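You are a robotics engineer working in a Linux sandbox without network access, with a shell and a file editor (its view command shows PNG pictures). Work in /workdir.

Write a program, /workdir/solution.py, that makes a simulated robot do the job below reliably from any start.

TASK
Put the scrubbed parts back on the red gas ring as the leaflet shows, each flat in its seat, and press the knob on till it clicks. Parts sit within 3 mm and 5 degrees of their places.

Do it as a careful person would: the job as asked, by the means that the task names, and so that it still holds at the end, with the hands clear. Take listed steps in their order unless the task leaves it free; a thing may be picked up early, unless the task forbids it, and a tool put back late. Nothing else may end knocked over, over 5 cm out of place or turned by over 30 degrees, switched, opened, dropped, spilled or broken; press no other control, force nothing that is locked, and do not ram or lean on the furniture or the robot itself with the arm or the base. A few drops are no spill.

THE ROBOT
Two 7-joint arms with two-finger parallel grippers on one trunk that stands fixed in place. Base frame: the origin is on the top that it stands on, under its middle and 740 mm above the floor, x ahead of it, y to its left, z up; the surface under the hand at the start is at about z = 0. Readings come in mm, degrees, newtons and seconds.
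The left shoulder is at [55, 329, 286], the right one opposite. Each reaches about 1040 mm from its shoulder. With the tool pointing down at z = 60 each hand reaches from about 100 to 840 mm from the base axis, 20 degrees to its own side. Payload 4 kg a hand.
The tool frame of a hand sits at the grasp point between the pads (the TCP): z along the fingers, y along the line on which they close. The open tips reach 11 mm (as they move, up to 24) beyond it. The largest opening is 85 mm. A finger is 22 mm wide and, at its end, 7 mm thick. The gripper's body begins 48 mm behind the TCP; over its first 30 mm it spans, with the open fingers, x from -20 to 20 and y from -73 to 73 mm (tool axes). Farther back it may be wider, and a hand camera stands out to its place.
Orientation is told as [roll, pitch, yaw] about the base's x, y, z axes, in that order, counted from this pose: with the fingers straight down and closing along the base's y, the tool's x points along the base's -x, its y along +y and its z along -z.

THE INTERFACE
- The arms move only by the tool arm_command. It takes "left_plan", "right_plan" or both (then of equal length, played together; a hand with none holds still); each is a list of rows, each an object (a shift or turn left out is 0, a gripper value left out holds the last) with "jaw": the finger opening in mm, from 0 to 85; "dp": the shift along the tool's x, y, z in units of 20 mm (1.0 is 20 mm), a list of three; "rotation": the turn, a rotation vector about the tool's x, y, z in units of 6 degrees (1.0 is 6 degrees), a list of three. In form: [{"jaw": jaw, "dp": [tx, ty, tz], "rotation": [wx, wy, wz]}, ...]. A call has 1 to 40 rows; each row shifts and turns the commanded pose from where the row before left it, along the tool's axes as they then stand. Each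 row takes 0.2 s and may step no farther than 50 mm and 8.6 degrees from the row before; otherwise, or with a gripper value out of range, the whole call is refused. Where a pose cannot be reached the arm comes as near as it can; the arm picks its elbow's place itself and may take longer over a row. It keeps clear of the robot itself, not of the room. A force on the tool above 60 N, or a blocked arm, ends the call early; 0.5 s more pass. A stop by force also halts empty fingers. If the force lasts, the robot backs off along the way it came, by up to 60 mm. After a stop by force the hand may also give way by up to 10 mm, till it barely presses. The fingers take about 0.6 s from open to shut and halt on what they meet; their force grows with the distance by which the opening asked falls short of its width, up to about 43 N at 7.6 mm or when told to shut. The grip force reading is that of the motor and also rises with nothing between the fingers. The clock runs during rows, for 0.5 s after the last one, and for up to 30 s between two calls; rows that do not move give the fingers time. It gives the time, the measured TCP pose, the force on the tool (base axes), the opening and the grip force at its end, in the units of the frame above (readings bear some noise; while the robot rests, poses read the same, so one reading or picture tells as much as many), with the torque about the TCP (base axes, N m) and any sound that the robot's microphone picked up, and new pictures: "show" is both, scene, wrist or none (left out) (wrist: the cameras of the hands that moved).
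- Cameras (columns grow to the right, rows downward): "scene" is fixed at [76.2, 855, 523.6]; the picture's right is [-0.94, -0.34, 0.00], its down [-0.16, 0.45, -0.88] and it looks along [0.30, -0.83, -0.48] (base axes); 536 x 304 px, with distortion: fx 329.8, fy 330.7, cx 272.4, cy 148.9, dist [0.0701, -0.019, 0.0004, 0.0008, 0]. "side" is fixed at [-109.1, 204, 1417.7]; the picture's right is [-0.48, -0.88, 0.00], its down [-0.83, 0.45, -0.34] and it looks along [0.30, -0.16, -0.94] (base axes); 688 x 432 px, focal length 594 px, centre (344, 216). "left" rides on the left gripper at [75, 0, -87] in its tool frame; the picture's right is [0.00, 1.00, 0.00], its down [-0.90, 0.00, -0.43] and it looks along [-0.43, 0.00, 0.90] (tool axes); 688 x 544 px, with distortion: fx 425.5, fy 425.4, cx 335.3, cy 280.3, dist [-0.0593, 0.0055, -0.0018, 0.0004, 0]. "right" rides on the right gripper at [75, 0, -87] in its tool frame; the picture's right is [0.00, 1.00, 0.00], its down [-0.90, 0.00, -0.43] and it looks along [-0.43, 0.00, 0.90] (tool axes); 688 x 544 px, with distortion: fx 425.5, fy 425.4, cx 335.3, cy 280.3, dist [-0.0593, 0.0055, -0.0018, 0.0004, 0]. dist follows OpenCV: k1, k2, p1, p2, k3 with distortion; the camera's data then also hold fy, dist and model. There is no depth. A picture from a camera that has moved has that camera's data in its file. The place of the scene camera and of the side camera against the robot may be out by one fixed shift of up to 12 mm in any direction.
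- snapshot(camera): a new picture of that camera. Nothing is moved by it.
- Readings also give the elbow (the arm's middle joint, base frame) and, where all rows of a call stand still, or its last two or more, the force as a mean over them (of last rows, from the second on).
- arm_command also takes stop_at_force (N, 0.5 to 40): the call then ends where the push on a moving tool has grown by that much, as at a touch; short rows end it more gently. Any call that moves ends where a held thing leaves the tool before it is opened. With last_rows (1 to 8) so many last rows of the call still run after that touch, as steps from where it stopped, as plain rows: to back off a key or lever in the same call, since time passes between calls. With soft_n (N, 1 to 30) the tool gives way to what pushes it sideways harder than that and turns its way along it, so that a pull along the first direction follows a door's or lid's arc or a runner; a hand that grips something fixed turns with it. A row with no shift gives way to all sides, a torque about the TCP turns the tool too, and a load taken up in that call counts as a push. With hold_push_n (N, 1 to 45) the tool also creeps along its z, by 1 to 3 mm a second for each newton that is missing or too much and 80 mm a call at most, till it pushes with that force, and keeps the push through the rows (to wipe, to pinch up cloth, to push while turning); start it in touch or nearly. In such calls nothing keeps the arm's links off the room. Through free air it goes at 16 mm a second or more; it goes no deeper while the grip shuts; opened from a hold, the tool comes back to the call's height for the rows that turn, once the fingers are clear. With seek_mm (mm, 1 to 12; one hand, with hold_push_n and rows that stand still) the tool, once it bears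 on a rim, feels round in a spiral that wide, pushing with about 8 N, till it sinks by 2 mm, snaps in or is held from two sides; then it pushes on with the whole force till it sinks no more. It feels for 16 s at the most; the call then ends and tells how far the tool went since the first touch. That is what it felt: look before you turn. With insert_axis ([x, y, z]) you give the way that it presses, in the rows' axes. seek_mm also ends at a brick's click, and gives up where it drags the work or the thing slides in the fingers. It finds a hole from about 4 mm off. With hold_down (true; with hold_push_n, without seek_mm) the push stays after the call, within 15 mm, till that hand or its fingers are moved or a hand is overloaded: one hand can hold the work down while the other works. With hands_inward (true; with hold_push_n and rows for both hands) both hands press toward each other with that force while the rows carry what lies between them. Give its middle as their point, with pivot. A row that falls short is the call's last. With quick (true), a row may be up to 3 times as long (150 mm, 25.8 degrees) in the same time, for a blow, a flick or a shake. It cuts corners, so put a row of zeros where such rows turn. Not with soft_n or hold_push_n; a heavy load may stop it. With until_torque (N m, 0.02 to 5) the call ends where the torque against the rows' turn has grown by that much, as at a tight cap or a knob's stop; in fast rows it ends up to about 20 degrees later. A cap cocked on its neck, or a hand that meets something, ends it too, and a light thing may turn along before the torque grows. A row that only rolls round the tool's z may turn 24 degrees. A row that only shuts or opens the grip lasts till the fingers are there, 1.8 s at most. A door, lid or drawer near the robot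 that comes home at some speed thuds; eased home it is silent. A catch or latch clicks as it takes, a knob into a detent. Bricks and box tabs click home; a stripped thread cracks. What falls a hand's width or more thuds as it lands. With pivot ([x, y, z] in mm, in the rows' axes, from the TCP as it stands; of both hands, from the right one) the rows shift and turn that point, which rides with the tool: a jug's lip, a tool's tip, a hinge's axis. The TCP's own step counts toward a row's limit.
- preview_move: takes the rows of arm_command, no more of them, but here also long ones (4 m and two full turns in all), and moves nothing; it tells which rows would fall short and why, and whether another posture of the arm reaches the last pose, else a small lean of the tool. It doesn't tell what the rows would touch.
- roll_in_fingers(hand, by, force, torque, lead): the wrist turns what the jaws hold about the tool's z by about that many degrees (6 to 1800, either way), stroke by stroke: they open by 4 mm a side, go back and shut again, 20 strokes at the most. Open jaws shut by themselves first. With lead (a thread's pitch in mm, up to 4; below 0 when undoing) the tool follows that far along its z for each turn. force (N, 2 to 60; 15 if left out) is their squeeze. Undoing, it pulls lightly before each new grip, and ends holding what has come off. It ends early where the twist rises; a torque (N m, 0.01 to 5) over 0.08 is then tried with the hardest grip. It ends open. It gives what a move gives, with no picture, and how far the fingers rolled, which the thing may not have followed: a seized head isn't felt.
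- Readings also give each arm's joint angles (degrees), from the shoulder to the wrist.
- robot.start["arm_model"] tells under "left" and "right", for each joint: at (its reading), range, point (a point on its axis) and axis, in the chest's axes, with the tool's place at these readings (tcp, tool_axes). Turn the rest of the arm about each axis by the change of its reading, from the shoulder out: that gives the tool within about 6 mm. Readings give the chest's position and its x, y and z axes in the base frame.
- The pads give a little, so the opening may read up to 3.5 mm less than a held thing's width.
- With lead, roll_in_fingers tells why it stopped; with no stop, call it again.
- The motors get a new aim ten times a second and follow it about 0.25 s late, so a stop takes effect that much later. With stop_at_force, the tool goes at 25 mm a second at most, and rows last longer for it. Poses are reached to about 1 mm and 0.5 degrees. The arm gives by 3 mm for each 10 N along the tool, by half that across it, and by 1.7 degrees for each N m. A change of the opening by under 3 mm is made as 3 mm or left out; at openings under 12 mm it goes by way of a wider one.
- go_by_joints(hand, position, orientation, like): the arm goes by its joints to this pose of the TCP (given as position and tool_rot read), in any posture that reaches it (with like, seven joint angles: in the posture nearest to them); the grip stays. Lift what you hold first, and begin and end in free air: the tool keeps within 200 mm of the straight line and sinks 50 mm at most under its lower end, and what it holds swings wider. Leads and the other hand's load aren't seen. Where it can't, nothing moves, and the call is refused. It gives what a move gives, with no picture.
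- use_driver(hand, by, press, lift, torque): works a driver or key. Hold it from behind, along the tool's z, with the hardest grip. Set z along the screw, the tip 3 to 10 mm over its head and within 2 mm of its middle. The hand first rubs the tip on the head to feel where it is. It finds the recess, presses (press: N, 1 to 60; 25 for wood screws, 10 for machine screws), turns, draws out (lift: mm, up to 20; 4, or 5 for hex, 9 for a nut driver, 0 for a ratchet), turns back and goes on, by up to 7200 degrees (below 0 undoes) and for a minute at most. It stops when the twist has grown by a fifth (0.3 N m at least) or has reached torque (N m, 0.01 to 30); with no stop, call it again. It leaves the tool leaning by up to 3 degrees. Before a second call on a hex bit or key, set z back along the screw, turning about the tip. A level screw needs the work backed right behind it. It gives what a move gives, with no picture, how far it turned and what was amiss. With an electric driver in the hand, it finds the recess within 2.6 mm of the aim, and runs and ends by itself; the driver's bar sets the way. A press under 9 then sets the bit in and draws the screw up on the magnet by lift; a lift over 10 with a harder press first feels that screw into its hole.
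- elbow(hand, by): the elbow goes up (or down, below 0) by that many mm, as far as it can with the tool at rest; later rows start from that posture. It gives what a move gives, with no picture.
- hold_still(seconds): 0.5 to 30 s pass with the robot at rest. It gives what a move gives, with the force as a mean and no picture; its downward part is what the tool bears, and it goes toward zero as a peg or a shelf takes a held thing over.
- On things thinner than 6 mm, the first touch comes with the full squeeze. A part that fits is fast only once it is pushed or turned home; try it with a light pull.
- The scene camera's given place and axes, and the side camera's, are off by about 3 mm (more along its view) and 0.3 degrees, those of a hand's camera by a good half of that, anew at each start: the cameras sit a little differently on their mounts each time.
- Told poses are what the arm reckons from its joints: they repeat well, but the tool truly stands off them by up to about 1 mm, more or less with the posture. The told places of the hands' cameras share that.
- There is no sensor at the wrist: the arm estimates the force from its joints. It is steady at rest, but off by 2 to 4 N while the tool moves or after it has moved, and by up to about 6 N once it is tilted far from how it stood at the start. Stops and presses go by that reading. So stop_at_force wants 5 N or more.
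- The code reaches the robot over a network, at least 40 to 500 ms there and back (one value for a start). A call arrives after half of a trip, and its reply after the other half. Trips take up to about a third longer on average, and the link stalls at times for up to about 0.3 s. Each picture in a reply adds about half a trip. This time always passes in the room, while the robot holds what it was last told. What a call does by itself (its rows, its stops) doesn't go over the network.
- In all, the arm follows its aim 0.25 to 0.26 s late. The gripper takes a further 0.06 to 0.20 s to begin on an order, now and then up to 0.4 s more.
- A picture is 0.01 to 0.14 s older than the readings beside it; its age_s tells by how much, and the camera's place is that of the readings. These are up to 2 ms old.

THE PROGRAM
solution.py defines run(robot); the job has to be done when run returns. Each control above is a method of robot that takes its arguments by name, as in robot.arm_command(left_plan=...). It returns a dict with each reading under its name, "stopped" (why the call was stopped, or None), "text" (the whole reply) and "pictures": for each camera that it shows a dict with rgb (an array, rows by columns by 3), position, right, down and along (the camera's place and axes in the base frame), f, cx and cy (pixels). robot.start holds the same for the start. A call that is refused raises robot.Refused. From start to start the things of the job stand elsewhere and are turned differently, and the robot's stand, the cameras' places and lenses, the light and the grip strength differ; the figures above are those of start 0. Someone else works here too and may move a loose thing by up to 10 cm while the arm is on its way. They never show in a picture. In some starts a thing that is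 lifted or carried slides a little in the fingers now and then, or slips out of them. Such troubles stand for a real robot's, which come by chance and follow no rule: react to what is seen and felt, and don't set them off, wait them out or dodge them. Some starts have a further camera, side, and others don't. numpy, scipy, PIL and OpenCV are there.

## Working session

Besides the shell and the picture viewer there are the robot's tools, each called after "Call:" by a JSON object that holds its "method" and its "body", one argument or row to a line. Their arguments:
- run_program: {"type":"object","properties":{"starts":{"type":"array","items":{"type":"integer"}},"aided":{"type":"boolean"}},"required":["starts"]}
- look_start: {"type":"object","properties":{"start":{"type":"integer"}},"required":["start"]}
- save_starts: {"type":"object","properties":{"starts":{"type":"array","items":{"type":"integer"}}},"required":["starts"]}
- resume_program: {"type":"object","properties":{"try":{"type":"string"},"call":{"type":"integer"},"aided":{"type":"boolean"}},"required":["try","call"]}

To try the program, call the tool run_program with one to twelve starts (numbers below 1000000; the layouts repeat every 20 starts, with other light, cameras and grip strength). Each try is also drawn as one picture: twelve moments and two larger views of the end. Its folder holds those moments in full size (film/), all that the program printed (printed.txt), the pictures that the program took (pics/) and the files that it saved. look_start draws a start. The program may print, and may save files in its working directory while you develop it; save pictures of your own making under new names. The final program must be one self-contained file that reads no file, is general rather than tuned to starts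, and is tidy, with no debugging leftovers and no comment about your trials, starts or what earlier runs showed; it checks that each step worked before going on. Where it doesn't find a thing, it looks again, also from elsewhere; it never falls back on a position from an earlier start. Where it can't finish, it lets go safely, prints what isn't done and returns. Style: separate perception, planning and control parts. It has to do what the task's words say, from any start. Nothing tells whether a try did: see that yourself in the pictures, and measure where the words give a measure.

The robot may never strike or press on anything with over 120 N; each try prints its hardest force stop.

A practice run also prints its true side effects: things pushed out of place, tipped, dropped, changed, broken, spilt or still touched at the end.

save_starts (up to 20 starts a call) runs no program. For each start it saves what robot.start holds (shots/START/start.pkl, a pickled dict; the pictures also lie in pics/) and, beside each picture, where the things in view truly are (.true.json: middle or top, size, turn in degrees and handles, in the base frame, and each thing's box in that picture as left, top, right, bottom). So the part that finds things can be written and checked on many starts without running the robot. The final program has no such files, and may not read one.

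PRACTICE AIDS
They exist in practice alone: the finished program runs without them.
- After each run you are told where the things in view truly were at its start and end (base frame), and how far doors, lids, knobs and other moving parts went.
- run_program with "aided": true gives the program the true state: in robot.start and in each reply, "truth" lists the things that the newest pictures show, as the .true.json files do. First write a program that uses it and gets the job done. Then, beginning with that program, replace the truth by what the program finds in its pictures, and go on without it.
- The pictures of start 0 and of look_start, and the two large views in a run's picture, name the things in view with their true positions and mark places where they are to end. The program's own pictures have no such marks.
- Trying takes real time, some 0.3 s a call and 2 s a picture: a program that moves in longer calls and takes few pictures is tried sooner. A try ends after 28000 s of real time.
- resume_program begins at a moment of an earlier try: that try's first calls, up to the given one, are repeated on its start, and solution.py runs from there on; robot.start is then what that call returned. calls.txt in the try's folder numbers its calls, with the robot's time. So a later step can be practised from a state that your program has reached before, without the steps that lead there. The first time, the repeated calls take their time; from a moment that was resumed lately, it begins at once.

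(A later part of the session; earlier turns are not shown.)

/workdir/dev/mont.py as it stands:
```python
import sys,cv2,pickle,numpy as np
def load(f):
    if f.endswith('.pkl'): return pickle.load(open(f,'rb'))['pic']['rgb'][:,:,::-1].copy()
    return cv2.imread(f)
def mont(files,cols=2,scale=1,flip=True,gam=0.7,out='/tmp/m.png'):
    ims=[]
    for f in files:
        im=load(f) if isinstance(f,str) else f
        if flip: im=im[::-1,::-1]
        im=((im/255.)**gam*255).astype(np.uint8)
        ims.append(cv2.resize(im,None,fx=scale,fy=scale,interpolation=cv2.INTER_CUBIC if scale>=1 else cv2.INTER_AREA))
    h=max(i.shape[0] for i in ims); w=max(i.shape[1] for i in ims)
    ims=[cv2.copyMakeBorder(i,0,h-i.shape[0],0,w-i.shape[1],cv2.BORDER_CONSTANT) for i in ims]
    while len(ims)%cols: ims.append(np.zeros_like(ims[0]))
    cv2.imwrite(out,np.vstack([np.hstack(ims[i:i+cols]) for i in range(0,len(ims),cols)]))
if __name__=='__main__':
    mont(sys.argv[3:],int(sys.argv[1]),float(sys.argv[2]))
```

```bash
cd /workdir; cat dev/p2_models.py dev/p3_vision.py
```

```text
# ----------------------------------------------------------------------------------------------
# What the things look like and where they belong (gas ring axes: x to its back, z up)
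# ----------------------------------------------------------------------------------------------

QUARTERS = (0, 90, 180, 270)
CORNERS = [(x, y) for x in (-78, 78) for y in (-78, 78)]
TRAY_FLOOR = 4.0
PLATE = 62.0
SPINDLE = (-130.0, 0.0)


def on_plate(outline, **options):
    return Turned([(radius, PLATE + height) for radius, height in outline], **options)


GAS_RING = Shape([
    Bar((-162.9, -126.4, 0), (119.5, 126.4, PLATE - 1.2), along=""),
    Bar((-162.9, -126.4, PLATE - 1.2), (119.5, 126.4, PLATE - 0.2), along="xy"),
    on_plate([(14, 0), (34, 0), (34, 15), (31, 18), (15.2, 18), (14, 15.8)], hidden=(0, 1)),
    on_plate([(0, 0), (3.9, 0), (3.9, 11.8), (2.7, 13), (0, 13)], at=SPINDLE),
    *[on_plate([(7.1, 0), (10.5, 0), (10.5, 5), (8.3, 5), (7.1, 2.7)], at=c, hidden=(0,)) for c in CORNERS],
], crease=0.8)

TRAY_REACH = (180, 135)
TRAY = Shape([
    *[Bar((-168, 132, 13), (168, 135, 14), yaw, "x") for yaw in (0, 180)],
    *[Bar((177, -123, 13), (180, 123, 14), yaw, "y") for yaw in (0, 180)],
    *[Bar((168, side * 123, 13), (180, side * 135, 14), yaw, "") for yaw in (0, 180) for side in (-1, 1)],
], spacing=8)


@dataclass(frozen=True)
class Grip:
    spots: tuple       # from the part's middle to the grip's: (away from the camera, along the closing line)
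    width: float
    floor: float       # the fingertips stay above this height on the part
    step: float = 5.0  # the tool may be turned on the part in steps of this many degrees


def by_wall(radius, width, floor):
    return Grip(((0, -radius), (0, radius)), width, floor)


def by_middle(width, floor):
    return Grip(((0, 0),), width, floor)


@dataclass(frozen=True, eq=False)
class Kind:
    name: str
    shape: Shape
    colour: str
    seat: tuple           # where its origin belongs on the gas ring
    entry: float          # how far above its seat it first meets what guides it
    grip: Grip
    host: "Kind" = None   # the part that it sits on, if not the gas ring itself
    square: bool = False  # it fits four ways round, not any way

    @property
    def radius(self):
        return np.linalg.norm(self.shape.skin[:, :2], axis=1).max()

    @property
    def height(self):
        return self.shape.skin[:, 2].max()


DISH = Kind("drip dish", Shape([
    Turned([(34.9, 0), (80, 0), (80, 12), (84, 12), (84, 14), (76, 14), (76, 1.6), (34.9, 1.6)], hidden=(1, 2, 6))], spacing=4),
    "steel", (0, 0, PLATE), 18, by_wall(79.6, 8.5, 4.0))
BASE = Kind("burner base", Shape([
    Turned([(0, 0), (13, 0), (13, 14), (46, 14), (46, 19), (32, 19), (32, 21.7), (30.7, 23), (29, 23), (29, 19),
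            (15, 19), (15, 36), (10, 36), (8.9, 34.5), (8.9, 22), (0, 22)], hidden=(2, 5, 14))]),
    "steel", (0, 0, PLATE + 4), 14, by_middle(30, 24.5))
LARGE_CROWN = Kind("large crown", Shape([
    Turned([(33, 0), (47, 0), (47, 14), (36, 14), (36, 16.8), (34.8, 18), (33, 18)], hidden=(3,))]),
    "brass", (0, 0, PLATE + 23), 4, by_wall(39, 16, 5.0), host=BASE)
COVER = Kind("cover ring", Shape([
    Turned([(37, 0), (49, 0), (49, 7), (46, 10), (32, 10), (32, 4.5), (37, 4.5)], hidden=(6,))], crease=0.3),
    "black", (0, 0, PLATE + 37), 4, by_wall(39.5, 19, 1.5), host=LARGE_CROWN)
SMALL_CROWN = Kind("small crown", Shape([
    Turned([(0, 0), (8, 0), (8, 10), (17, 10), (17, 21), (11, 21), (11, 23.7), (9.7, 25), (0, 25)], hidden=(2,))], spacing=2),
    "brass", (0, 0, PLATE + 30), 10, by_middle(34, 15.0), host=BASE)
CAP = Kind("burner cap", Shape([
    Turned([(12, 0), (19.5, 0), (19.5, 8), (17.5, 10), (0, 10), (0, 4.5), (12, 4.5)], hidden=(6,))], spacing=2, crease=0.3),
    "black", (0, 0, PLATE + 51), 4, by_middle(39, 1.5), host=SMALL_CROWN)
SUPPORT = Kind("pan support", Shape([
    *[Bar((74.3, -75, 31.2), (81.7, 75, 37), yaw, "y") for yaw in QUARTERS],
    *[Bar((36.3, -3.7, 65.3), (81.3, 3.7, 75.7), yaw, "xy") for yaw in QUARTERS],
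    *[Bar((74.3, -3.7, 37), (81.3, 3.7, 66), yaw, "z") for yaw in QUARTERS],
    *[Turned([(0, 1.3), (5.9, 1.3), (5.9, 34), (0, 34)], at=c, hidden=(2,)) for c in CORNERS]], spacing=4, crease=0.1),
    "black", (0, 0, PLATE), 5, Grip(((47, 0),), 7.5, 56.0, step=90), square=True)
TRIVET = Kind("pot trivet", Shape([
    Turned([(44.9, 6), (53, 6), (53, 16), (44.9, 16)]),
    *[Bar((20, -1.5, 7.7), (45, 1.5, 16), yaw + 45, "x") for yaw in QUARTERS]], spacing=2.5),
    "steel", (0, 0, PLATE + 70), 6, by_wall(48.3, 9, 7.0), host=SUPPORT, square=True)
KNOB = Kind("control knob", Shape([
    Turned([(0, 0), (17.9, 0), (17.9, 17), (15, 20), (0, 20)])], spacing=2, crease=0.3),
    "black", (*SPINDLE, PLATE), 13, by_middle(36, 6.0))

LEAFLET_ORDER = (DISH, BASE, LARGE_CROWN, COVER, SMALL_CROWN, CAP, SUPPORT, TRIVET, KNOB)

CAMERA_IN_TOOL = pose((75, 0, -87), np.array([(0, 1, 0), (-0.9035, 0, -0.4286), (-0.4286, 0, 0.9035)]).T)
HOUSINGS = [Bar((20, -24, -130), (100, 24, -80)), Bar((-65, -45, -130), (45, 45, -72))]
PAD_HALF_WIDTH = 11.0
WRIST_TO_TCP = 310.0


def fingertip(opening):
    """How far the fingertips reach beyond the TCP; they swing on links."""
    return np.sqrt(57.5 ** 2 - (opening / 2 - 5.5) ** 2) - 33.2


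def gripper_bars(opening):
    """Pads, fingers, links and body of the gripper, in the tool's axes."""
    half, tip = opening / 2, fingertip(opening)
    bars = [Bar((-20, -73, -80), (20, 73, -48))]
    for side in (-1, 1):
        bars += [Bar((-PAD_HALF_WIDTH, side * half, tip - 38), (PAD_HALF_WIDTH, side * (half + 7.5), tip)),
                 Bar((-8, side * (half + 7), tip - 40), (8, side * (half + 12), tip - 10)),
                 Bar((-14, side * (half + 2), tip - 62), (14, side * (half + 29), tip - 32)),
                 Bar((-14, side * (half + 20), tip - 75), (14, side * (half + 45), tip - 46))]
    return bars

# ----------------------------------------------------------------------------------------------
# Perception: fitting the edges of a shape to pictures
# ----------------------------------------------------------------------------------------------

class View:
    """One picture of a hand camera, with the hand as it stood."""

    def __init__(self, picture, tool, opening, mount):
        axes = np.column_stack([picture["right"], picture["down"], picture["along"]])
        self.told = pose(picture["position"], Rotation.from_matrix(axes).as_matrix())
        self.camera = self.told @ mount
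        self.tool, self.gripper = tool, gripper_bars(opening)
        self.focal = np.array([picture["f"], picture.get("fy", picture["f"])])
        self.centre = np.array([picture["cx"], picture["cy"]])
        self.lens = np.array(picture.get("dist", np.zeros(5)), float)
        self.rgb = cv2.GaussianBlur(picture["rgb"].astype(np.float32), (0, 0), 0.7)
        mix = np.array([(0.33, 0.34, 0.33), (0.35, 0, -0.35), (-0.2, 0.4, -0.2)], np.float32)
        self.channels = self.rgb @ mix.T
        slopes = np.linalg.norm(np.diff(self.channels[:320], axis=1), axis=2)
        self.faint = 0.9 * np.median(slopes) + 0.004 * np.median(self.channels[:320, :, 0])
        self._grain = {}

    def project(self, points):
        local = apply(inverse(self.camera), points)
        depth = np.maximum(local[..., 2], 1.0)
        x, y = np.clip(local[..., 0] / depth, -2, 2), np.clip(local[..., 1] / depth, -2, 2)
        k1, k2, p1, p2, k3 = self.lens
        r2 = x * x + y * y
        gain = 1 + r2 * (k1 + r2 * (k2 + r2 * k3))
        bent = np.stack([x * gain + 2 * p1 * x * y + p2 * (r2 + 2 * x * x),
                         y * gain + 2 * p2 * x * y + p1 * (r2 + 2 * y * y)], axis=-1)
        return bent * self.focal + self.centre

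    def shows(self, points, others=()):
        """Which points are in the picture and hidden neither by the fingers nor by other things."""
        pixels, eye = self.project(points), self.camera[:3, 3]
        seen = ((pixels > 5) & (pixels < np.array(self.rgb.shape[1::-1]) - 6)).all(axis=1)
        lifted = points + 1.5 * unit(eye - points)
        to_tool = inverse(self.tool)
        for bar in self.gripper:
            for dx, dy in ((-1, -1), (1, 1), (-1, 1), (1, -1)):
                seen &= ~bar.blocks(apply(to_tool, eye), apply(to_tool, points) + (dx, dy, 0))
        for shape, place in others:
            seen &= ~shape.blocks(apply(inverse(place), eye), apply(inverse(place), lifted))
        return seen

    def edges_of(self, shape, place, others=()):
        """Visible edge points of a shape: place, direction and weight of each."""
        weights = shape.edge_weights(apply(inverse(place), self.camera[:3, 3]))
        index = np.flatnonzero(weights)
        index = index[self.shows(apply(place, shape.points[index]), others)]
        return apply(place, shape.points[index]), shape.tangents[index] @ place[:3, :3].T, weights[index]

    def yellowness(self, shape, place):
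        """How much yellower than the picture at large a shape looks; 0 if it is out of sight."""
        eye = apply(inverse(place), self.camera[:3, 3])
        points = apply(place, shape.skin[~shape.blocks(eye, shape.skin + 0.5 * unit(eye - shape.skin))])
        points = points[self.shows(points)]
        if len(points) == 0:
            return 0.0
        colour = np.median(sample(self.rgb, self.project(points)[None])[0], axis=0)
        red, _, blue = (colour + 1) / (np.median(self.rgb[:320:4, ::4], axis=(0, 1)) + 1)
        return (red - blue) / (red + blue)

    def normals(self, points, tangents):
        along = unit(self.project(points + 0.1 * tangents) - self.project(points))
        return np.stack([-along[..., 1], along[..., 0]], axis=-1)

    def edges_across(self, pixels, normals, span):
        """Along each normal: the offsets at which the picture has edges, and how clear they are."""
        steps = np.arange(-span - 2, span + 3)
        tangents = np.stack([normals[:, 1], -normals[:, 0]], axis=1)
        line = pixels[:, None] + steps[:, None] * normals[:, None]
        colour = np.mean([sample(self.channels, line + k * tangents[:, None]) for k in (-1.5, 0, 1.5)], axis=0)
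        slope = np.linalg.norm(colour[:, 2:] - colour[:, :-2], axis=2) / 2
        before, here, after = slope[:, :-2], slope[:, 1:-1], slope[:, 2:]
        peak = (here > before) & (here >= after)
        offsets = steps[2:-2] + peak * 0.5 * (before - after) / np.minimum(before - 2 * here + after, -1e-6)
        return offsets, peak * here ** 2 / (here ** 2 + (2 * self.faint) ** 2)

    def grain(self, blur):
        """Edge direction at each pixel, as a vector at twice its angle that is 1 long on clear edges."""
        if blur not in self._grain:
            smooth = cv2.GaussianBlur(self.channels, (0, 0), 1.0)
            gy, gx = np.gradient(smooth, axis=(0, 1))
            xx, yy, xy = (gx * gx).sum(2), (gy * gy).sum(2), (gx * gy).sum(2)
            field = np.dstack([xx - yy, 2 * xy]) / (xx + yy + np.float32(2.5 * self.faint) ** 2)[..., None]
            self._grain[blur] = cv2.GaussianBlur(field, (0, 0), blur)
        return self._grain[blur]


def sample(image, pixels):
    return cv2.remap(image, pixels.astype(np.float32), None, cv2.INTER_LINEAR)


@dataclass
class Fit:
    place: np.ndarray
    score: float          # share of the visible edges that the pictures bear out
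    seen: float           # weight of the visible edges
    information: np.ndarray


def moved(place, step):
    """A pose shifted by step[:3] and turned about its own origin by step[3:], in the base's axes."""
    return pose(place[:3, 3] + step[:3], turn(step[3:]) @ place[:3, :3])


def step_between(start, end):
    spin = Rotation.from_matrix(end[:3, :3] @ start[:3, :3].T).as_rotvec(degrees=True)
    return np.concatenate([end[:3, 3] - start[:3, 3], spin])


class EdgeMatch:
    """Picture edges near the edges of a posed shape, and how these move with the pose."""

    def __init__(self, bodies, pivot, views, others, span):
        rows = []
        for view in views:
            for body in bodies:
                points, tangents, weights = view.edges_of(*body, [*others, *(b for b in bodies if b is not body)])
                if len(points) == 0:
                    continue
                pixels, normals = view.project(points), view.normals(points, tangents)
                pull = np.stack([((view.project(points + 0.1 * axis) - pixels) * normals).sum(1) * 10
                                 for axis in np.eye(3)], axis=1)
                slopes = np.hstack([pull, np.radians(np.cross(points - pivot, pull))])
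                rows.append((slopes, weights, *view.edges_across(pixels, normals, span)))
        rows = rows or [(np.zeros((1, 6)), np.zeros(1), np.zeros((1, 1)), np.zeros((1, 1)))]
        self.slopes, self.weights, self.offsets, self.clarity = map(np.concatenate, zip(*rows))
        self.span = span

    def nearest(self, step, width):
        """For each edge point after the step: the way to the best picture edge, and its worth."""
        gaps = self.offsets - (self.slopes @ step)[:, None]
        worth = self.clarity * np.exp(-0.5 * (gaps / width) ** 2)
        best = np.arange(len(gaps)), worth.argmax(axis=1)
        return gaps[best], worth[best]

    def best_step(self, spread, prior_step, prior, width):
        """Random search, drawing in on its best steps."""
        grid = np.arange(-self.span, self.span + 0.25, 0.5)
        keep = slice(None, None, 1 + len(self.weights) // 400)
        table = np.stack([(self.clarity[keep] * np.exp(-0.5 * ((self.offsets[keep] - g) / width) ** 2)).max(axis=1)
                          for g in grid], axis=1)
        weights = self.weights[keep] * keep.step
        rng, rows = np.random.default_rng(0), np.arange(len(table))
        steps = np.vstack([np.zeros(6), rng.normal(size=(2500, 6)) * spread])
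        for shrink in (0.4, 0.25, 0.15, 0.08, 0):
            cells = np.clip(np.rint((steps @ self.slopes[keep].T + self.span) * 2), 0, len(grid) - 1).astype(int)
            gain = table[rows, cells] @ weights - 0.5 * (((steps - prior_step) / prior) ** 2).sum(axis=1)
            best = steps[np.argsort(-gain)[:25]]
            steps = np.vstack([best, np.repeat(best, 30, axis=0) + rng.normal(size=(750, 6)) * spread * shrink])
        return best[0]

    def settle(self, step, prior_step, prior, widths):
        """Robust least squares from the given step on."""
        for width in widths:
            gaps, worth = self.nearest(step, width)
            weighted = self.slopes.T * (worth * self.weights)
            information = weighted @ self.slopes
            step = step + np.linalg.solve(information + np.diag(prior ** -2), weighted @ gaps + (prior_step - step) / prior ** 2)
        return step, information


def fit_shape(shape, guess, spread, views, others=(), riders=()):
    """The pose near guess that suits the views best.

    spread: how far off the guess may be (shift, then turn, in the base's axes).
    others: (shape, pose) of things that may hide it. riders: (shape, pose on it) of things that move with it.
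    """
    spread = np.maximum(np.array(spread, float), 1e-3)
    scale = max(view.focal[0] / np.linalg.norm(view.camera[:3, 3] - guess[:3, 3]) for view in views)
    wander = np.hypot(spread[:3].max(), np.radians(spread[3:].max()) * np.abs(shape.points).max())
    place = guess
    for share in (1.0, 0.35, 0.0):
        bodies = [(shape, place), *((rider, place @ on) for rider, on in riders)]
        match = EdgeMatch(bodies, place[:3, 3], views, others, int(np.clip(2.2 * share * wander * scale, 4, 36)))
        home, step = step_between(place, guess), np.zeros(6)
        if share:
            step = match.best_step(spread * share, home, spread, max(1.0, 0.12 * share * wander * scale))
        step, information = match.settle(step, home, spread, (1.5, 1.2, 1.0, 0.8, 0.8, 0.8))
        place = moved(place, step)
    seen = match.weights.sum()
    return Fit(place, match.nearest(step, 0.9)[1] @ match.weights / max(seen, 20.0), seen, information)


def scan(shape, views, centre, reach, attitudes, count=4, pitch=3.0):
    """The likeliest poses of a shape within reach of centre; attitudes are its poses over the origin."""
    ticks = np.arange(-reach, reach + pitch / 2, pitch)
    spots = np.dstack([*np.meshgrid(centre[0] + ticks, centre[1] + ticks, indexing="ij"), np.zeros((len(ticks),) * 2)])
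    votes = np.zeros((len(attitudes), len(ticks), len(ticks)))
    tiles = np.array_split(np.arange(len(ticks)), max(1, round(reach / 50)))
    for view in views:
        for index, attitude in enumerate(attitudes):
            for rows, columns in ((np.ix_(r, c)) for r in tiles for c in tiles):
                tile = spots[rows, columns]
                middle = tile.mean(axis=(0, 1))
                weights = shape.edge_weights(apply(inverse(attitude), view.camera[:3, 3] - middle))
                chosen = np.flatnonzero(weights > 0.35)
                chosen = chosen[np.linspace(0, len(chosen) - 1, 70).astype(int)]
                points = apply(attitude, shape.points[chosen])
                nx, ny = view.normals(points + middle, shape.tangents[chosen] @ attitude[:3, :3].T).T
                field = sample(view.grain(1.5), view.project(tile.reshape(-1, 1, 3) + points))
                agreement = field[..., 0] * (nx * nx - ny * ny) + field[..., 1] * 2 * nx * ny
                votes[index, rows, columns] += agreement.mean(axis=1).reshape(tile.shape[:2])
    best, which = votes.max(axis=0), votes.argmax(axis=0)
    peaks = sorted(zip(*np.nonzero(best == maximum_filter(best, size=5))), key=lambda cell: -best[cell])
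    return [shifted(attitudes[which[cell]], spots[cell]) for cell in peaks[:count]]


def calibrate(views, guess):
    """How a camera truly sits on its hand, from its views of the gas ring; and where that stands."""
    fits = [(view, fit_shape(GAS_RING, guess, (4, 4, 2.5, 0.4, 0.4, 1), [view])) for view in views]
    fits = [(view, fit) for view, fit in fits if fit.score > 0.4]
    slack = np.diag(np.array([0.5, 0.5, 0.5, 0.08, 0.08, 0.08]) ** 2)
    scales = [np.linalg.cholesky(np.linalg.inv(np.linalg.inv(fit.information + 1e-3 * np.eye(6)) + slack)).T for _, fit in fits]
    prior = np.array([2, 2, 2, 0.25, 0.25, 0.25, 50, 50, 0.6, 0.1, 0.1, 20])

    def misfit(steps):
        mount, ring = moved(np.eye(4), steps[:6]), moved(guess, steps[6:])
        gaps = [scale @ step_between(view.camera @ inverse(view.told @ mount) @ ring, fit.place)
                for (view, fit), scale in zip(fits, scales)]
        return np.concatenate([*gaps, steps / prior])

    steps = least_squares(misfit, np.zeros(12), loss="soft_l1", f_scale=2).x
    return moved(np.eye(4), steps[:6]), moved(guess, steps[6:]), len(fits)
```

```bash
cd /workdir; cat dev/p4_scene.py dev/p5_plan.py
```

```text
# ----------------------------------------------------------------------------------------------
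# Perception: where everything is
# ----------------------------------------------------------------------------------------------

SURE = 0.45  # a fit with this score shows the thing


def gap_between(first, second):
    return np.linalg.norm(first[:2, 3] - second[:2, 3])


def nearby(bodies, place):
    return [body for body in bodies if gap_between(body[1], place) < 330]


class Scene:
    def __init__(self):
        self.ring = None
        self.trays = []
        self.loose = {}   # kind: pose in the base's axes
        self.seated = {}  # kind: pose in the gas ring's axes

    def riders(self):
        return [(kind.shape, on_ring) for kind, on_ring in self.seated.items()]

    def play_of(self, kind):
        """How far a seated part sits off its exact place."""
        return self.seated[kind][:3, 3] - kind.seat if kind else np.zeros(3)

    def bodies(self, without=None):
        return [(GAS_RING, self.ring), *((shape, self.ring @ on_ring) for shape, on_ring in self.riders()),
                *((TRAY, tray) for tray in self.trays),
                *((kind.shape, place) for kind, place in self.loose.items() if kind is not without)]

    def obstacles(self, without, position, reach):
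        points = np.concatenate([apply(place, shape.skin) for shape, place in self.bodies(without)])
        return points[np.linalg.norm(points[:, :2] - position[:2], axis=1) < reach]

    def floor_at(self, position):
        """The height of the gas ring's plate, a tray's floor or the table there."""
        x, y, _ = apply(inverse(self.ring), position)
        if -163 < x < 120 and abs(y) < 127:
            return PLATE
        in_tray = any((np.abs(apply(inverse(tray), position)[:2]) < TRAY_REACH).all() for tray in self.trays)
        return TRAY_FLOOR if in_tray else 0.0

    def find_ring(self, view, centre, reach, yaws):
        guesses = scan(GAS_RING, [view], centre, reach, [upright(0, 0, 0, yaw) for yaw in yaws], pitch=4.0)
        hiding = [(kind.shape, place) for kind, place in self.loose.items()]
        fits = [fit_shape(GAS_RING, guess, (4, 4, 1.5, 0.2, 0.2, 3), [view], hiding, self.riders()) for guess in guesses]
        best = max(fits, key=lambda fit: fit.score)
        if best.score > SURE:
            self.ring = upright(*best.place[:2, 3], 0, yaw_of(best.place))
        return best.score > SURE

    def see_ring(self, view, held=()):
        """The gas ring as this picture has it."""
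        return fit_shape(GAS_RING, self.ring, (1.5, 1.5, 0.8, 0.15, 0.15, 0.4), [view], nearby([*held, *self.bodies()[1:]], self.ring))

    def find_tray(self, views, centre):
        attitudes = [upright(0, 0, 0, yaw_of(self.ring) + yaw) for yaw in range(-30, 31, 3)]
        fits = [fit_shape(TRAY, guess, (3, 3, 1, 0, 0, 2), views) for guess in scan(TRAY, views, centre, 100, attitudes, pitch=4.0)]
        best = max(fits, key=lambda fit: fit.score)
        if best.score > 0.35:
            self.trays = [tray for tray in self.trays if gap_between(tray, best.place) > 200] + [best.place]

    def fit_part(self, kind, guess, spread, views):
        spread = (*spread[:5], spread[5] if kind.square else 0)
        fit = fit_shape(kind.shape, guess, spread, views, nearby(self.bodies(without=kind), guess))
        yellow = max(view.yellowness(kind.shape, fit.place) for view in views) > 0.3
        if yellow != (kind.colour == "brass"):
            fit.score = 0.0
        return fit

    def candidates(self, kind, views, centre, reach):
        """Fits of a part that stands upright near centre."""
        yaws = range(-45, 45, 5 if kind is SUPPORT else 15) if kind.square else [0]
        attitudes = [upright(0, 0, self.floor_at(centre), yaw_of(self.ring) + yaw) for yaw in yaws]
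        fits = []
        for guess in scan(kind.shape, views, centre, reach, attitudes, pitch=3.0 if kind.radius < 30 else 4.0):
            guess[2, 3] = self.floor_at(guess[:3, 3])
            fits.append(self.fit_part(kind, guess, (3, 3, 0.7, 0.3, 0.3, 3 if kind is SUPPORT else 8), views))
        return fits

    def find_parts(self, kinds, views, centre, reach):
        """Give each of these kinds the best place that no other part has a better claim to."""
        for kind in kinds:
            self.loose.pop(kind, None)
        found = [(kind, fit) for kind in kinds for fit in self.candidates(kind, views, centre, reach)]
        for kind, fit in sorted(found, key=lambda pair: -pair[1].score):
            taken = any(gap_between(place, fit.place) < 0.6 * (kind.radius + other.radius)
                        for other, place in self.loose.items() if SUPPORT not in (kind, other))
            if fit.score > SURE and kind not in self.loose and not taken:
                self.loose[kind] = fit.place if kind.square else self.turned_like_tray(fit.place)

    def turned_like_tray(self, place):
        tray = min(self.trays, key=lambda tray: gap_between(tray, place), default=self.ring)
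        return place @ upright(0, 0, 0, yaw_of(tray) - yaw_of(place))

    def see_part(self, kind, view):
        """Bring a loose part's pose up to date; False if it isn't there any more."""
        fit = self.fit_part(kind, self.loose[kind], (2.5, 2.5, 0.7, 0.5, 0.5, 1.5), [view])
        if fit.score > SURE:
            self.loose[kind] = fit.place
        return fit.score > SURE

    def see_held(self, kind, view, guess, doubt):
        spread = np.array([2, 2, 1, 1.5, 1.5, 1.5 if kind.square else 0]) * doubt
        return fit_shape(kind.shape, guess, spread, [view])


# ----------------------------------------------------------------------------------------------
# Planning: how to hold a part so that the hand fits in at both ends of its way
# ----------------------------------------------------------------------------------------------

ROOM = 5.0  # the clearance that the hand should keep


@dataclass
class Transfer:
    kind: Kind
    hand: "Hand"
    hold: np.ndarray     # the part's pose in the tool's axes
    opening: float       # of the fingers before and after the grip
    seat: np.ndarray     # the part's pose on the gas ring

    def tool_over(self, ring, offset):
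        """The tool's pose that holds the part level, this far from its seat."""
        return ring @ shifted(self.seat, offset) @ inverse(self.hold)


def viewpoint(target, distance, pitch, yaw):
    """The tool's pose from which its camera sees target clear of the fingers."""
    axes = tool_axes(0, pitch, yaw)
    camera = pose(axes=axes) @ CAMERA_IN_TOOL
    return pose(np.array(target) - distance * unit(camera[:3, :3] @ (0, -0.15, 1)) - camera[:3, 3], axes)


def tool_yaw(tool):
    return np.degrees(np.arctan2(-tool[0, 1], tool[1, 1]))


def strain(hand, tool):
    """0 where the arm is at ease, more near its limits, infinite beyond them."""
    wrist = apply(tool, (0, 0, -WRIST_TO_TCP)) - hand.shoulder
    span = np.linalg.norm(wrist)
    twist = hand.side * (tool_yaw(tool) - np.degrees(np.arctan2(wrist[1], wrist[0]))) % 360
    if not (256 < span < 700 and 15 < twist < 250):
        return np.inf
    return max(0, 275 - span) / 20 + max(0, span - 620) / 40 + max(0, 35 - twist) / 20 + max(0, twist - 150) / 50


def clearance(tool, opening, obstacles):
    """The least gap between the hand and what stands beside it as it comes down; above the fingers it needs more."""
    lowest = apply(tool, [(x, 0, fingertip(opening)) for x in (-PAD_HALF_WIDTH, PAD_HALF_WIDTH)])[:, 2].min()
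    obstacles = obstacles[obstacles[:, 2] > lowest - 0.4]
    columns = np.concatenate([obstacles - UP * drop for drop in (0, 15, 30, 50)])
    local = apply(inverse(tool), columns[columns[:, 2] > lowest - 15])
    return min(np.linalg.norm(np.maximum(np.maximum(bar.low - local, local - bar.high), 0), axis=1).min(initial=50.0)
               - (ROOM if bar.high[2] < 0 else 0) for bar in gripper_bars(opening) + HOUSINGS)


def grips_on(kind):
    """Poses of the tool on a part, each with a cost for leaning."""
    grip = kind.grip
    for pitch in (0, 5, 10, 15, 20, 25):
        for yaw in np.arange(0, 360, grip.step):
            axes = tool_axes(0, pitch, yaw)
            for ahead, aside in grip.spots:
                tips = heading(yaw) * ahead + axes[:, 1] * aside + UP * (grip.floor + PAD_HALF_WIDTH * np.sin(np.radians(pitch)))
                yield pose(tips - axes[:, 2] * fingertip(grip.width), axes), pitch / 6


def plan_transfer(kind, scene, hands):
    """The cheapest way to take a loose part to its seat, or None."""
    place, options = scene.loose[kind], []
    straight = wrap(yaw_of(place) - yaw_of(scene.ring))
    turns = QUARTERS if kind.square else (0, -30, 30, -60, 60, -90, 90)
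    nearest = 90 * round(straight / 90)
    for grip, lean in grips_on(kind):
        start = place @ grip
        for hand in hands:
            cost = lean + strain(hand, start) + max(0, start[0, 3] - 480) / 30 + 10 * (hand.side * (start[1, 3] - scene.ring[1, 3]) < -140)
            for spin in turns if cost < np.inf else ():
                seat = upright(*kind.seat, nearest + spin)
                end = scene.ring @ seat @ grip
                total = cost + strain(hand, end) + abs(wrap(spin)) / 30 + max(0, end[0, 3] - scene.ring[0, 3]) / 80
                if total < np.inf:
                    options.append((total, hand, grip, seat))
    around_start = np.vstack([scene.obstacles(kind, place[:3, 3], kind.radius + 120), apply(place, kind.shape.skin)])
    around_end = scene.obstacles(kind, apply(scene.ring, kind.seat), kind.radius + 120)
    best, least = None, np.inf
    for total, hand, grip, seat in sorted(options, key=lambda option: option[0]):
        if total >= least:
            break
        for margin in (ROOM + 0.5, 3.0):
            opening = kind.grip.width + 2 * margin
            gap = clearance(place @ grip, opening, around_start)
            cost = total + 2 * max(0, ROOM - gap)
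            if gap > 1.5 and cost < least:
                cost += 2 * max(0, 2.5 - clearance(scene.ring @ seat @ grip, kind.grip.width + 5, around_end))
                if cost < least:
                    best, least = Transfer(kind, hand, inverse(grip), opening, seat), cost
    return best
```

```bash
cd /workdir; cat dev/p6_hand.py dev/p7_job.py dev/debug.py dev/lib.py
```

```text
# ----------------------------------------------------------------------------------------------
# Control: one arm with its gripper and camera
# ----------------------------------------------------------------------------------------------

TRAVEL_HEIGHT = 210.0


class Setback(Exception):
    """A step didn't work out; the part needs another go."""


def rows_between(start, goal, stride, swing=8.0):
    spin, shift = turn_between(start, goal), goal[:3, 3] - start[:3, 3]
    count = max(1, int(np.ceil(max(np.linalg.norm(shift) / stride, np.linalg.norm(spin) / swing))))
    return [{"dp": (shift / count @ start[:3, :3] @ turn(spin * i / count) / 20).tolist(),
             "rotation": (spin / count / 6).tolist()} for i in range(count)]


def at_height(tool, height):
    return shifted(tool, UP * (height - tool[2, 3]))


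class Hand:
    def __init__(self, robot, name):
        self.robot, self.name = robot, name
        self.side = 1 if name == "left" else -1
        self.shoulder = np.array(robot.start["chest position"]) + robot.start["arm_model"][name]["point"][1]
        self.mount = np.eye(4)
        self.reply = robot.start

    def reading(self, what):
        return self.reply[f"{self.name}_{what}"]

    @property
    def tool(self):
        return pose(self.reading("position"), tool_axes(*self.reading("tool_rot")))

    @property
    def opening(self):
        return self.reading("opening")

    def command(self, rows, **options):
        """Play rows; False if they were stopped."""
        for first in range(0, len(rows), 40):
            self.reply = self.robot.arm_command(**{f"{self.name}_plan": rows[first:first + 40]}, **options)
            if self.reply["stopped"]:
                return False
        return True

    def move(self, *goals, stride=40.0, jaw=None, rest=0, **options):
        """Straight from goal to goal, at stride mm a row."""
        rows = [row for start, goal in zip((self.tool, *goals), goals) for row in rows_between(start, goal, stride)]
        rows += [{"dp": [0, 0, 0]} for _ in range(rest)]
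        if jaw is not None:
            rows[0]["jaw"] = float(jaw)
        return self.command(rows, **options)

    def set_jaw(self, opening):
        return self.move(rest=3, jaw=opening)

    def look(self, *goals, **options):
        """Move, come to rest and take a picture."""
        self.move(*goals, rest=1, show="wrist", **options)
        return View(self.reply["pictures"][self.name], self.tool, self.opening, self.mount)

    def way_to(self, goal, height=TRAVEL_HEIGHT):
        """Up, across and down; a wide turn goes round the way that the wrist allows."""
        start = at_height(self.tool, max(height, self.tool[2, 3]))
        end = at_height(goal, max(height, goal[2, 3]))
        first, last = (wrap(self.side * tool_yaw(tool) - 90) + 90 for tool in (start, end))
        halfway = pose((start[:3, 3] + end[:3, 3]) / 2, tool_axes(0, 0, self.side * (first + last) / 2))
        return [start, *([halfway] if abs(last - first) > 150 else []), end, goal]

    def unwind(self):
        """Take up the posture in which the wrist can turn through all the work."""
        home = pose((340, self.side * 380, 230), self.tool[:3, :3])
        self.move(home, jaw=85)
        self.reply = self.robot.go_by_joints(hand=self.name, position=home[:3, 3].tolist(), orientation=[0, 0, 70 * self.side],
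                                             like=[-15, 12, -10, 115, 0, 55, 110])


# ----------------------------------------------------------------------------------------------
# Control: the job
# ----------------------------------------------------------------------------------------------

ATTEMPTS = 6
TOUCH = 7.0


class Stuck(Exception):
    """The job can't go on."""


class Job:
    def __init__(self, robot):
        self.hands = [Hand(robot, "right"), Hand(robot, "left")]
        self.scene = Scene()
        self.busy = None

    def take(self, hand):
        """Give the middle of the table to this hand."""
        if self.busy not in (None, hand):
            self.park(self.busy)
        self.busy = hand

    def park(self, hand):
        hand.move(*hand.way_to(pose((330, hand.side * 500, 230), tool_axes(0, 0, 80 * hand.side))))

    def find_ring(self, hand):
        for x, y, yaws in ((350, 50, range(-24, 25, 4)), (400, -80, range(-48, 49, 4)), (400, 180, range(-48, 49, 4))):
            view = hand.look(*hand.way_to(viewpoint((x, y, PLATE), 310, 10, 0)))
            if self.scene.find_ring(view, (x, y), 150, yaws):
                return
        raise Stuck("the gas ring wasn't found")

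    def calibrate(self, hand):
        middle = apply(self.scene.ring, (-14, 0, PLATE))
        views = [hand.look(viewpoint(middle, distance, pitch, hand.side * yaw))
                 for distance, pitch, yaw in ((300, 10, 0), (230, -10, -15), (200, 15, 30), (210, -10, 55), (290, 10, 100))]
        mount, ring, count = calibrate(views, self.scene.ring)
        log('calibrated', count, step_between(np.eye(4), mount))
        if count >= 3:
            hand.mount, self.scene.ring = mount, upright(*ring[:2, 3], 0, yaw_of(ring))

    def missing(self):
        return [kind for kind in LEAFLET_ORDER if kind not in self.scene.loose and kind not in self.scene.seated]

    def survey(self, hand):
        """Find the tray on this hand's side and the parts in it."""
        centre = self.scene.ring[:3, 3] + (-15, hand.side * 320, 0)
        views = [hand.look(*hand.way_to(viewpoint(centre + (ahead, 0, 0), 350, 10, hand.side * yaw)), jaw=85)
                 for ahead, yaw in ((50, 75), (-45, 105))]
        self.scene.find_tray(views, centre)
        self.scene.find_parts(self.missing(), views, centre, 210)
        log('survey', {k.name: desc(p) for k, p in self.scene.loose.items()})

    def prepare(self):
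        for hand in self.hands[::-1]:
            hand.unwind()
        for hand in self.hands:
            self.take(hand)
            if self.scene.ring is None:
                self.find_ring(hand)
            self.calibrate(hand)
            self.survey(hand)

    def search(self, kind):
        for hand in self.hands:
            self.take(hand)
            self.survey(hand)
            if kind in self.scene.loose:
                return
        raise Stuck(f"the {kind.name} wasn't found")

    def confirm(self, kind, view):
        """See that the part is still where it was, else look for it close by."""
        last = self.scene.loose[kind]
        if not self.scene.see_part(kind, view):
            self.scene.find_parts([kind], [view], last[:3, 3], 120)
        if kind not in self.scene.loose or gap_between(self.scene.loose[kind], last) > 4:
            raise Setback("it has been moved")

    def pick(self, plan):
        kind, hand, scene = plan.kind, plan.hand, self.scene
        self.take(hand)
        grip = inverse(plan.hold)
        start = scene.loose[kind] @ grip
        top = scene.obstacles(None, start[:3, 3], 130)[:, 2].max()
        view = hand.look(*hand.way_to(at_height(start, max(top, 80) + 50)), jaw=plan.opening)
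        self.confirm(kind, view)
        view = hand.look(shifted(scene.loose[kind] @ grip, UP * (kind.height - kind.grip.floor + 12)), stride=25)
        self.confirm(kind, view)
        start = scene.loose[kind] @ grip
        if not hand.move(at_height(start, hand.tool[2, 3] - 4), start, stride=4, stop_at_force=TOUCH):
            raise Setback("the fingers met something")
        hand.set_jaw(0)
        if not -4.5 < hand.opening - kind.grip.width < 2.5:
            raise Setback("the grip is wrong")
        plan.hold = inverse(hand.tool) @ scene.loose.pop(kind)
        plan.hold[1, 3] = inverse(grip)[1, 3]

    def check_grip(self, plan):
        if plan.hand.opening < plan.kind.grip.width - 5:
            raise Setback("it slipped out")

    def sight(self, plan, *way, doubt=1.0, **options):
        """Go on, then measure the held part and the gas ring in one picture. Gives the gas ring's pose."""
        kind, hand = plan.kind, plan.hand
        view = hand.look(*way, **options)
        self.check_grip(plan)
        fit = self.scene.see_held(kind, view, hand.tool @ plan.hold, doubt)
        ring = self.scene.see_ring(view, [(kind.shape, fit.place)])
        log('  sight', round(fit.score, 2), step_between(hand.tool @ plan.hold, fit.place), 'ring', round(ring.score, 2), step_between(self.scene.ring, ring.place),
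            'off', step_between(plan.seat, inverse(ring.place) @ fit.place))
        if fit.score > 0.3:
            plan.hold = inverse(hand.tool) @ fit.place
        return ring.place if ring.score > 0.3 else self.scene.ring

    def carry(self, plan):
        kind, hand = plan.kind, plan.hand
        hover = plan.tool_over(self.scene.ring, UP * (kind.entry + 25))
        below = hand.tool[2, 3] - (hand.tool @ plan.hold)[2, 3]
        stops = np.linspace((hand.tool @ plan.hold)[:3, 3], (hover @ plan.hold)[:3, 3], 6)
        top = max(self.scene.obstacles(kind, stop, kind.radius + 60)[:, 2].max(initial=0) for stop in stops)
        return self.sight(plan, *hand.way_to(hover, max(top + 15 + below, hover[2, 3])), stride=25, doubt=1.5)

    def lower(self, plan, ring):
        kind, hand = plan.kind, plan.hand
        aim = self.scene.play_of(kind.host) / 2
        for _ in range(4):
            ring = self.sight(plan, *(plan.tool_over(ring, aim + UP * (kind.entry + gap)) for gap in (9, 3)), stride=10)
            hand.move(*(plan.tool_over(ring, aim + UP * height) for height in (kind.entry + 1.5, -1.5)), stride=2, stop_at_force=TOUCH)
            ring = self.sight(plan)
            off = step_between(plan.seat, inverse(ring) @ hand.tool @ plan.hold)
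            log('  LOWERED', off)
            if off[2] < (kind.entry - 3 if kind is KNOB else 2) and np.hypot(*off[:2]) < 1.7:
                return

    def press(self, plan):
        hand = plan.hand
        hand.move(shifted(hand.tool, -UP * 24), stride=2, stop_at_force=30)
        log('  PRESSED', hand.reply.get('heard'), [k for k in hand.reply if 'left' not in k and 'right' not in k])

    def release(self, plan):
        kind, hand = plan.kind, plan.hand
        self.scene.loose[kind] = hand.tool @ plan.hold
        hand.set_jaw(kind.grip.width + 4)
        clear = shifted(hand.tool, UP * (kind.height - kind.grip.floor + 8))
        hand.move(clear, stride=5)
        view = hand.look(shifted(clear, UP * 30), jaw=85)
        guess = self.scene.ring @ plan.seat if kind is KNOB else self.scene.loose[kind]
        fit = self.scene.fit_part(kind, guess, (2, 2, 1.5, 2, 2, 2), [view])
        self.scene.loose[kind] = fit.place
        ring = self.scene.see_ring(view)
        on_ring = inverse(ring.place) @ fit.place
        log('  RELEASED', round(fit.score, 2), round(ring.score, 2), step_between(plan.seat, on_ring))
        del self.scene.loose[kind]
        self.scene.seated[kind] = upright(*on_ring[:2, 3], kind.seat[2], yaw_of(on_ring))

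    def install(self, kind):
        for _ in range(ATTEMPTS):
            if kind not in self.scene.loose:
                self.search(kind)
            plan = plan_transfer(kind, self.scene, self.hands)
            if plan is None:
                raise Stuck(f"the {kind.name} can't be gripped")
            log('=====', kind.name, plan.hand.name, desc(self.scene.loose[kind]), 'tool yaw', round(tool_yaw(self.scene.loose[kind] @ inverse(plan.hold))), 'lean', round(180 - tilt_of(plan.hold)), 'opening', plan.opening, 'seat yaw', yaw_of(plan.seat))
            try:
                self.pick(plan)
                self.lower(plan, self.carry(plan))
                if kind is KNOB:
                    self.press(plan)
                self.release(plan)
                return
            except Setback as setback:
                log('SETBACK', setback, plan.hand.reply['text'])
                print(f"{kind.name}: {setback}")
                plan.hand.set_jaw(plan.opening)
                if 'slipped' in str(setback):
                    spot = (plan.hand.tool @ plan.hold)[:3, 3] * (1, 1, 0)
                    plan.hand.look(jaw=85)
                    views = [plan.hand.look(*plan.hand.way_to(viewpoint(spot + UP * 30, 300, 10, plan.hand.side * yaw)), jaw=85) for yaw in (40, 100)]
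                    self.scene.find_parts([kind], views, spot, 120)
        raise Stuck(f"the {kind.name} won't go on")


def run(robot):
    job = Job(robot)
    try:
        job.prepare()
        for kind in LEAFLET_ORDER:
            job.install(kind)
    except Stuck as reason:
        print(reason)
    job.take(None)

import pickle as _pickle, time as _time
np.set_printoptions(precision=2, suppress=True, linewidth=250)
_count = [0]
def log(*a):
    with open('log.txt', 'a') as f: print(*a, file=f)
def desc(T): return f"{T[:3,3]} yaw {yaw_of(T):.2f} tilt {tilt_of(T):.2f}"
_JOB = []
_init = Job.__init__
def _keep(self, robot): _init(self, robot); _JOB.append(self)
Job.__init__ = _keep
_look = Hand.look
def _saving_look(self, *a, **k):
    view = _look(self, *a, **k)
    pic = dict(self.reply['pictures'][self.name]); pic['rgb'] = cv2.imencode('.png', pic['rgb'])[1]
    _count[0] += 1
    view.number = _count[0]; sc = _JOB[-1].scene
    state = dict(ring=sc.ring, trays=sc.trays, loose={k.name: p for k, p in sc.loose.items()}, seated={k.name: p for k, p in sc.seated.items()})
    _pickle.dump(dict(pic=pic, tool=self.tool, opening=self.opening, mount=self.mount, hand=self.name, time=self.reply['time'], truth=self.reply.get('truth'), state=state), open(f'v{_count[0]:03d}.pkl', 'wb'))
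    log(f'  [view {_count[0]} {self.name} t={self.reply["time"]} cpu={_time.process_time():.0f}]')
    return view
Hand.look = _saving_look
_move = Hand.move
def _loud(self, *goals, **options):
    want = goals[-1] if goals else self.tool
    ok = _move(self, *goals, **options)
    log(f'  [{self.name[0]} t={self.reply["time"]}', self.reading('position'), self.reading('tool_rot'), 'err', np.round(step_between(want, self.tool), 1).tolist(), 'F', self.reading('ft_force'), 'jaw', self.opening,
          'J', np.round(self.reading('joint angles')).astype(int).tolist(), (self.reply['stopped'] or '')[:150], [l for l in self.reply['text'].split('\n') if 'heard' in l] or '', ']')
    return ok
Hand.move = _loud
_fit_part = Scene.fit_part
def _loud_fit(self, kind, guess, spread, views):
    fit = _fit_part(self, kind, guess, spread, views)
    if fit.score > .35 or spread[0] != 3: log('    fit', kind.name, round(fit.score, 2), round(fit.seen), desc(fit.place), step_between(guess, fit.place))
    return fit
Scene.fit_part = _loud_fit
import pickle, glob, json, time, os
for _f in sorted(glob.glob('/workdir/dev/p[0-9]_*.py')): exec(compile(open(_f).read(), _f, 'exec'))
from mont import mont
np.set_printoptions(precision=2, suppress=True, linewidth=200)
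def oldview(f, opening=85, mount=np.eye(4)):
    d = pickle.load(open(f, 'rb')); v = View(d['pic'], pose(d['p'], d['R']), opening, mount); v.raw = d['pic']['rgb']; return v
def draw(v, bodies, others=(), zoom=2, pad=25, full=False, size=None):
    im = np.clip(v.rgb / np.percentile(v.rgb, 99), 0, 1) ** .7 * 255
    im = cv2.resize(im[:, :, ::-1].astype(np.uint8), None, fx=zoom, fy=zoom, interpolation=cv2.INTER_CUBIC); allp = []
    for b in bodies:
        P, T, W = v.edges_of(*b, [*others, *(o for o in bodies if o is not b)])
        if not len(P): continue
        uv = v.project(P); off, cl = v.edges_across(uv, v.normals(P, T), 4); q = (cl * np.exp(-.5 * (off / .9) ** 2)).max(1); allp.append(uv)
        for (x, y), k in zip((uv + .5) * zoom - .5, q): cv2.circle(im, (int(x * 16), int(y * 16)), 16, (0, 255, 0) if k > .4 else (0, 0, 255), -1, cv2.LINE_AA, 4)
    if allp and not full:
        a = np.concatenate(allp); lo = np.maximum(a.min(0) - pad, 0).astype(int) * zoom; hi = (a.max(0) + pad).astype(int) * zoom; im = im[lo[1]:hi[1], lo[0]:hi[0]]
    if size: k = size / max(im.shape[:2]); im = cv2.resize(im, None, fx=k, fy=k, interpolation=cv2.INTER_AREA if k < 1 else cv2.INTER_CUBIC)
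    return np.ascontiguousarray(im[::-1, ::-1])
def desc(T): return f"{T[:3,3]} yaw {yaw_of(T):.2f} tilt {tilt_of(T):.2f}"
def loadview(f, mount=None):
    d = pickle.load(open(f, 'rb')); pic = dict(d['pic']); pic['rgb'] = cv2.imdecode(pic['rgb'], 1)
    v = View(pic, d['tool'], d['opening'], d['mount'] if mount is None else mount); v.d = d; v.raw = pic['rgb']; return v
def truths(v):
    t = v.d['truth']; t = t['things'] if isinstance(t, dict) else t
    T = {x['name']: upright(*x['centre'][:2], x['foot_top_z'][0], x['yaw'] + 90) for x in t if 'size' in x and 'yaw' in x}
    if 'gas ring' in T: T['gas ring'] = T['gas ring'] @ upright(14, 0, 0)
    return T
def log(*a): print(*a)
class FakeHand:
    def __init__(s,n): s.name=n; s.side=1 if n=='left' else -1; s.shoulder=np.array([60,330*s.side,286.])
HANDS=[FakeHand('right'),FakeHand('left')]
KINDS={k.name:k for k in LEAFLET_ORDER}
def truescene(s):
    T={}
    for f in glob.glob(f'/workdir/shots/{s}/pics/*.true.json'):
        for t in json.load(open(f))['things']:
            if 'size' in t: T[t['name']]=upright(*t['centre'][:2],t['foot_top_z'][0],t['yaw']+90)
    sc=Scene(); sc.ring=T['gas ring']@upright(14,0,0); sc.trays=[T[n] for n in T if 'tray' in n]; sc.loose={k:T[k.name] for k in LEAFLET_ORDER if k.name in T}
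    return sc
```

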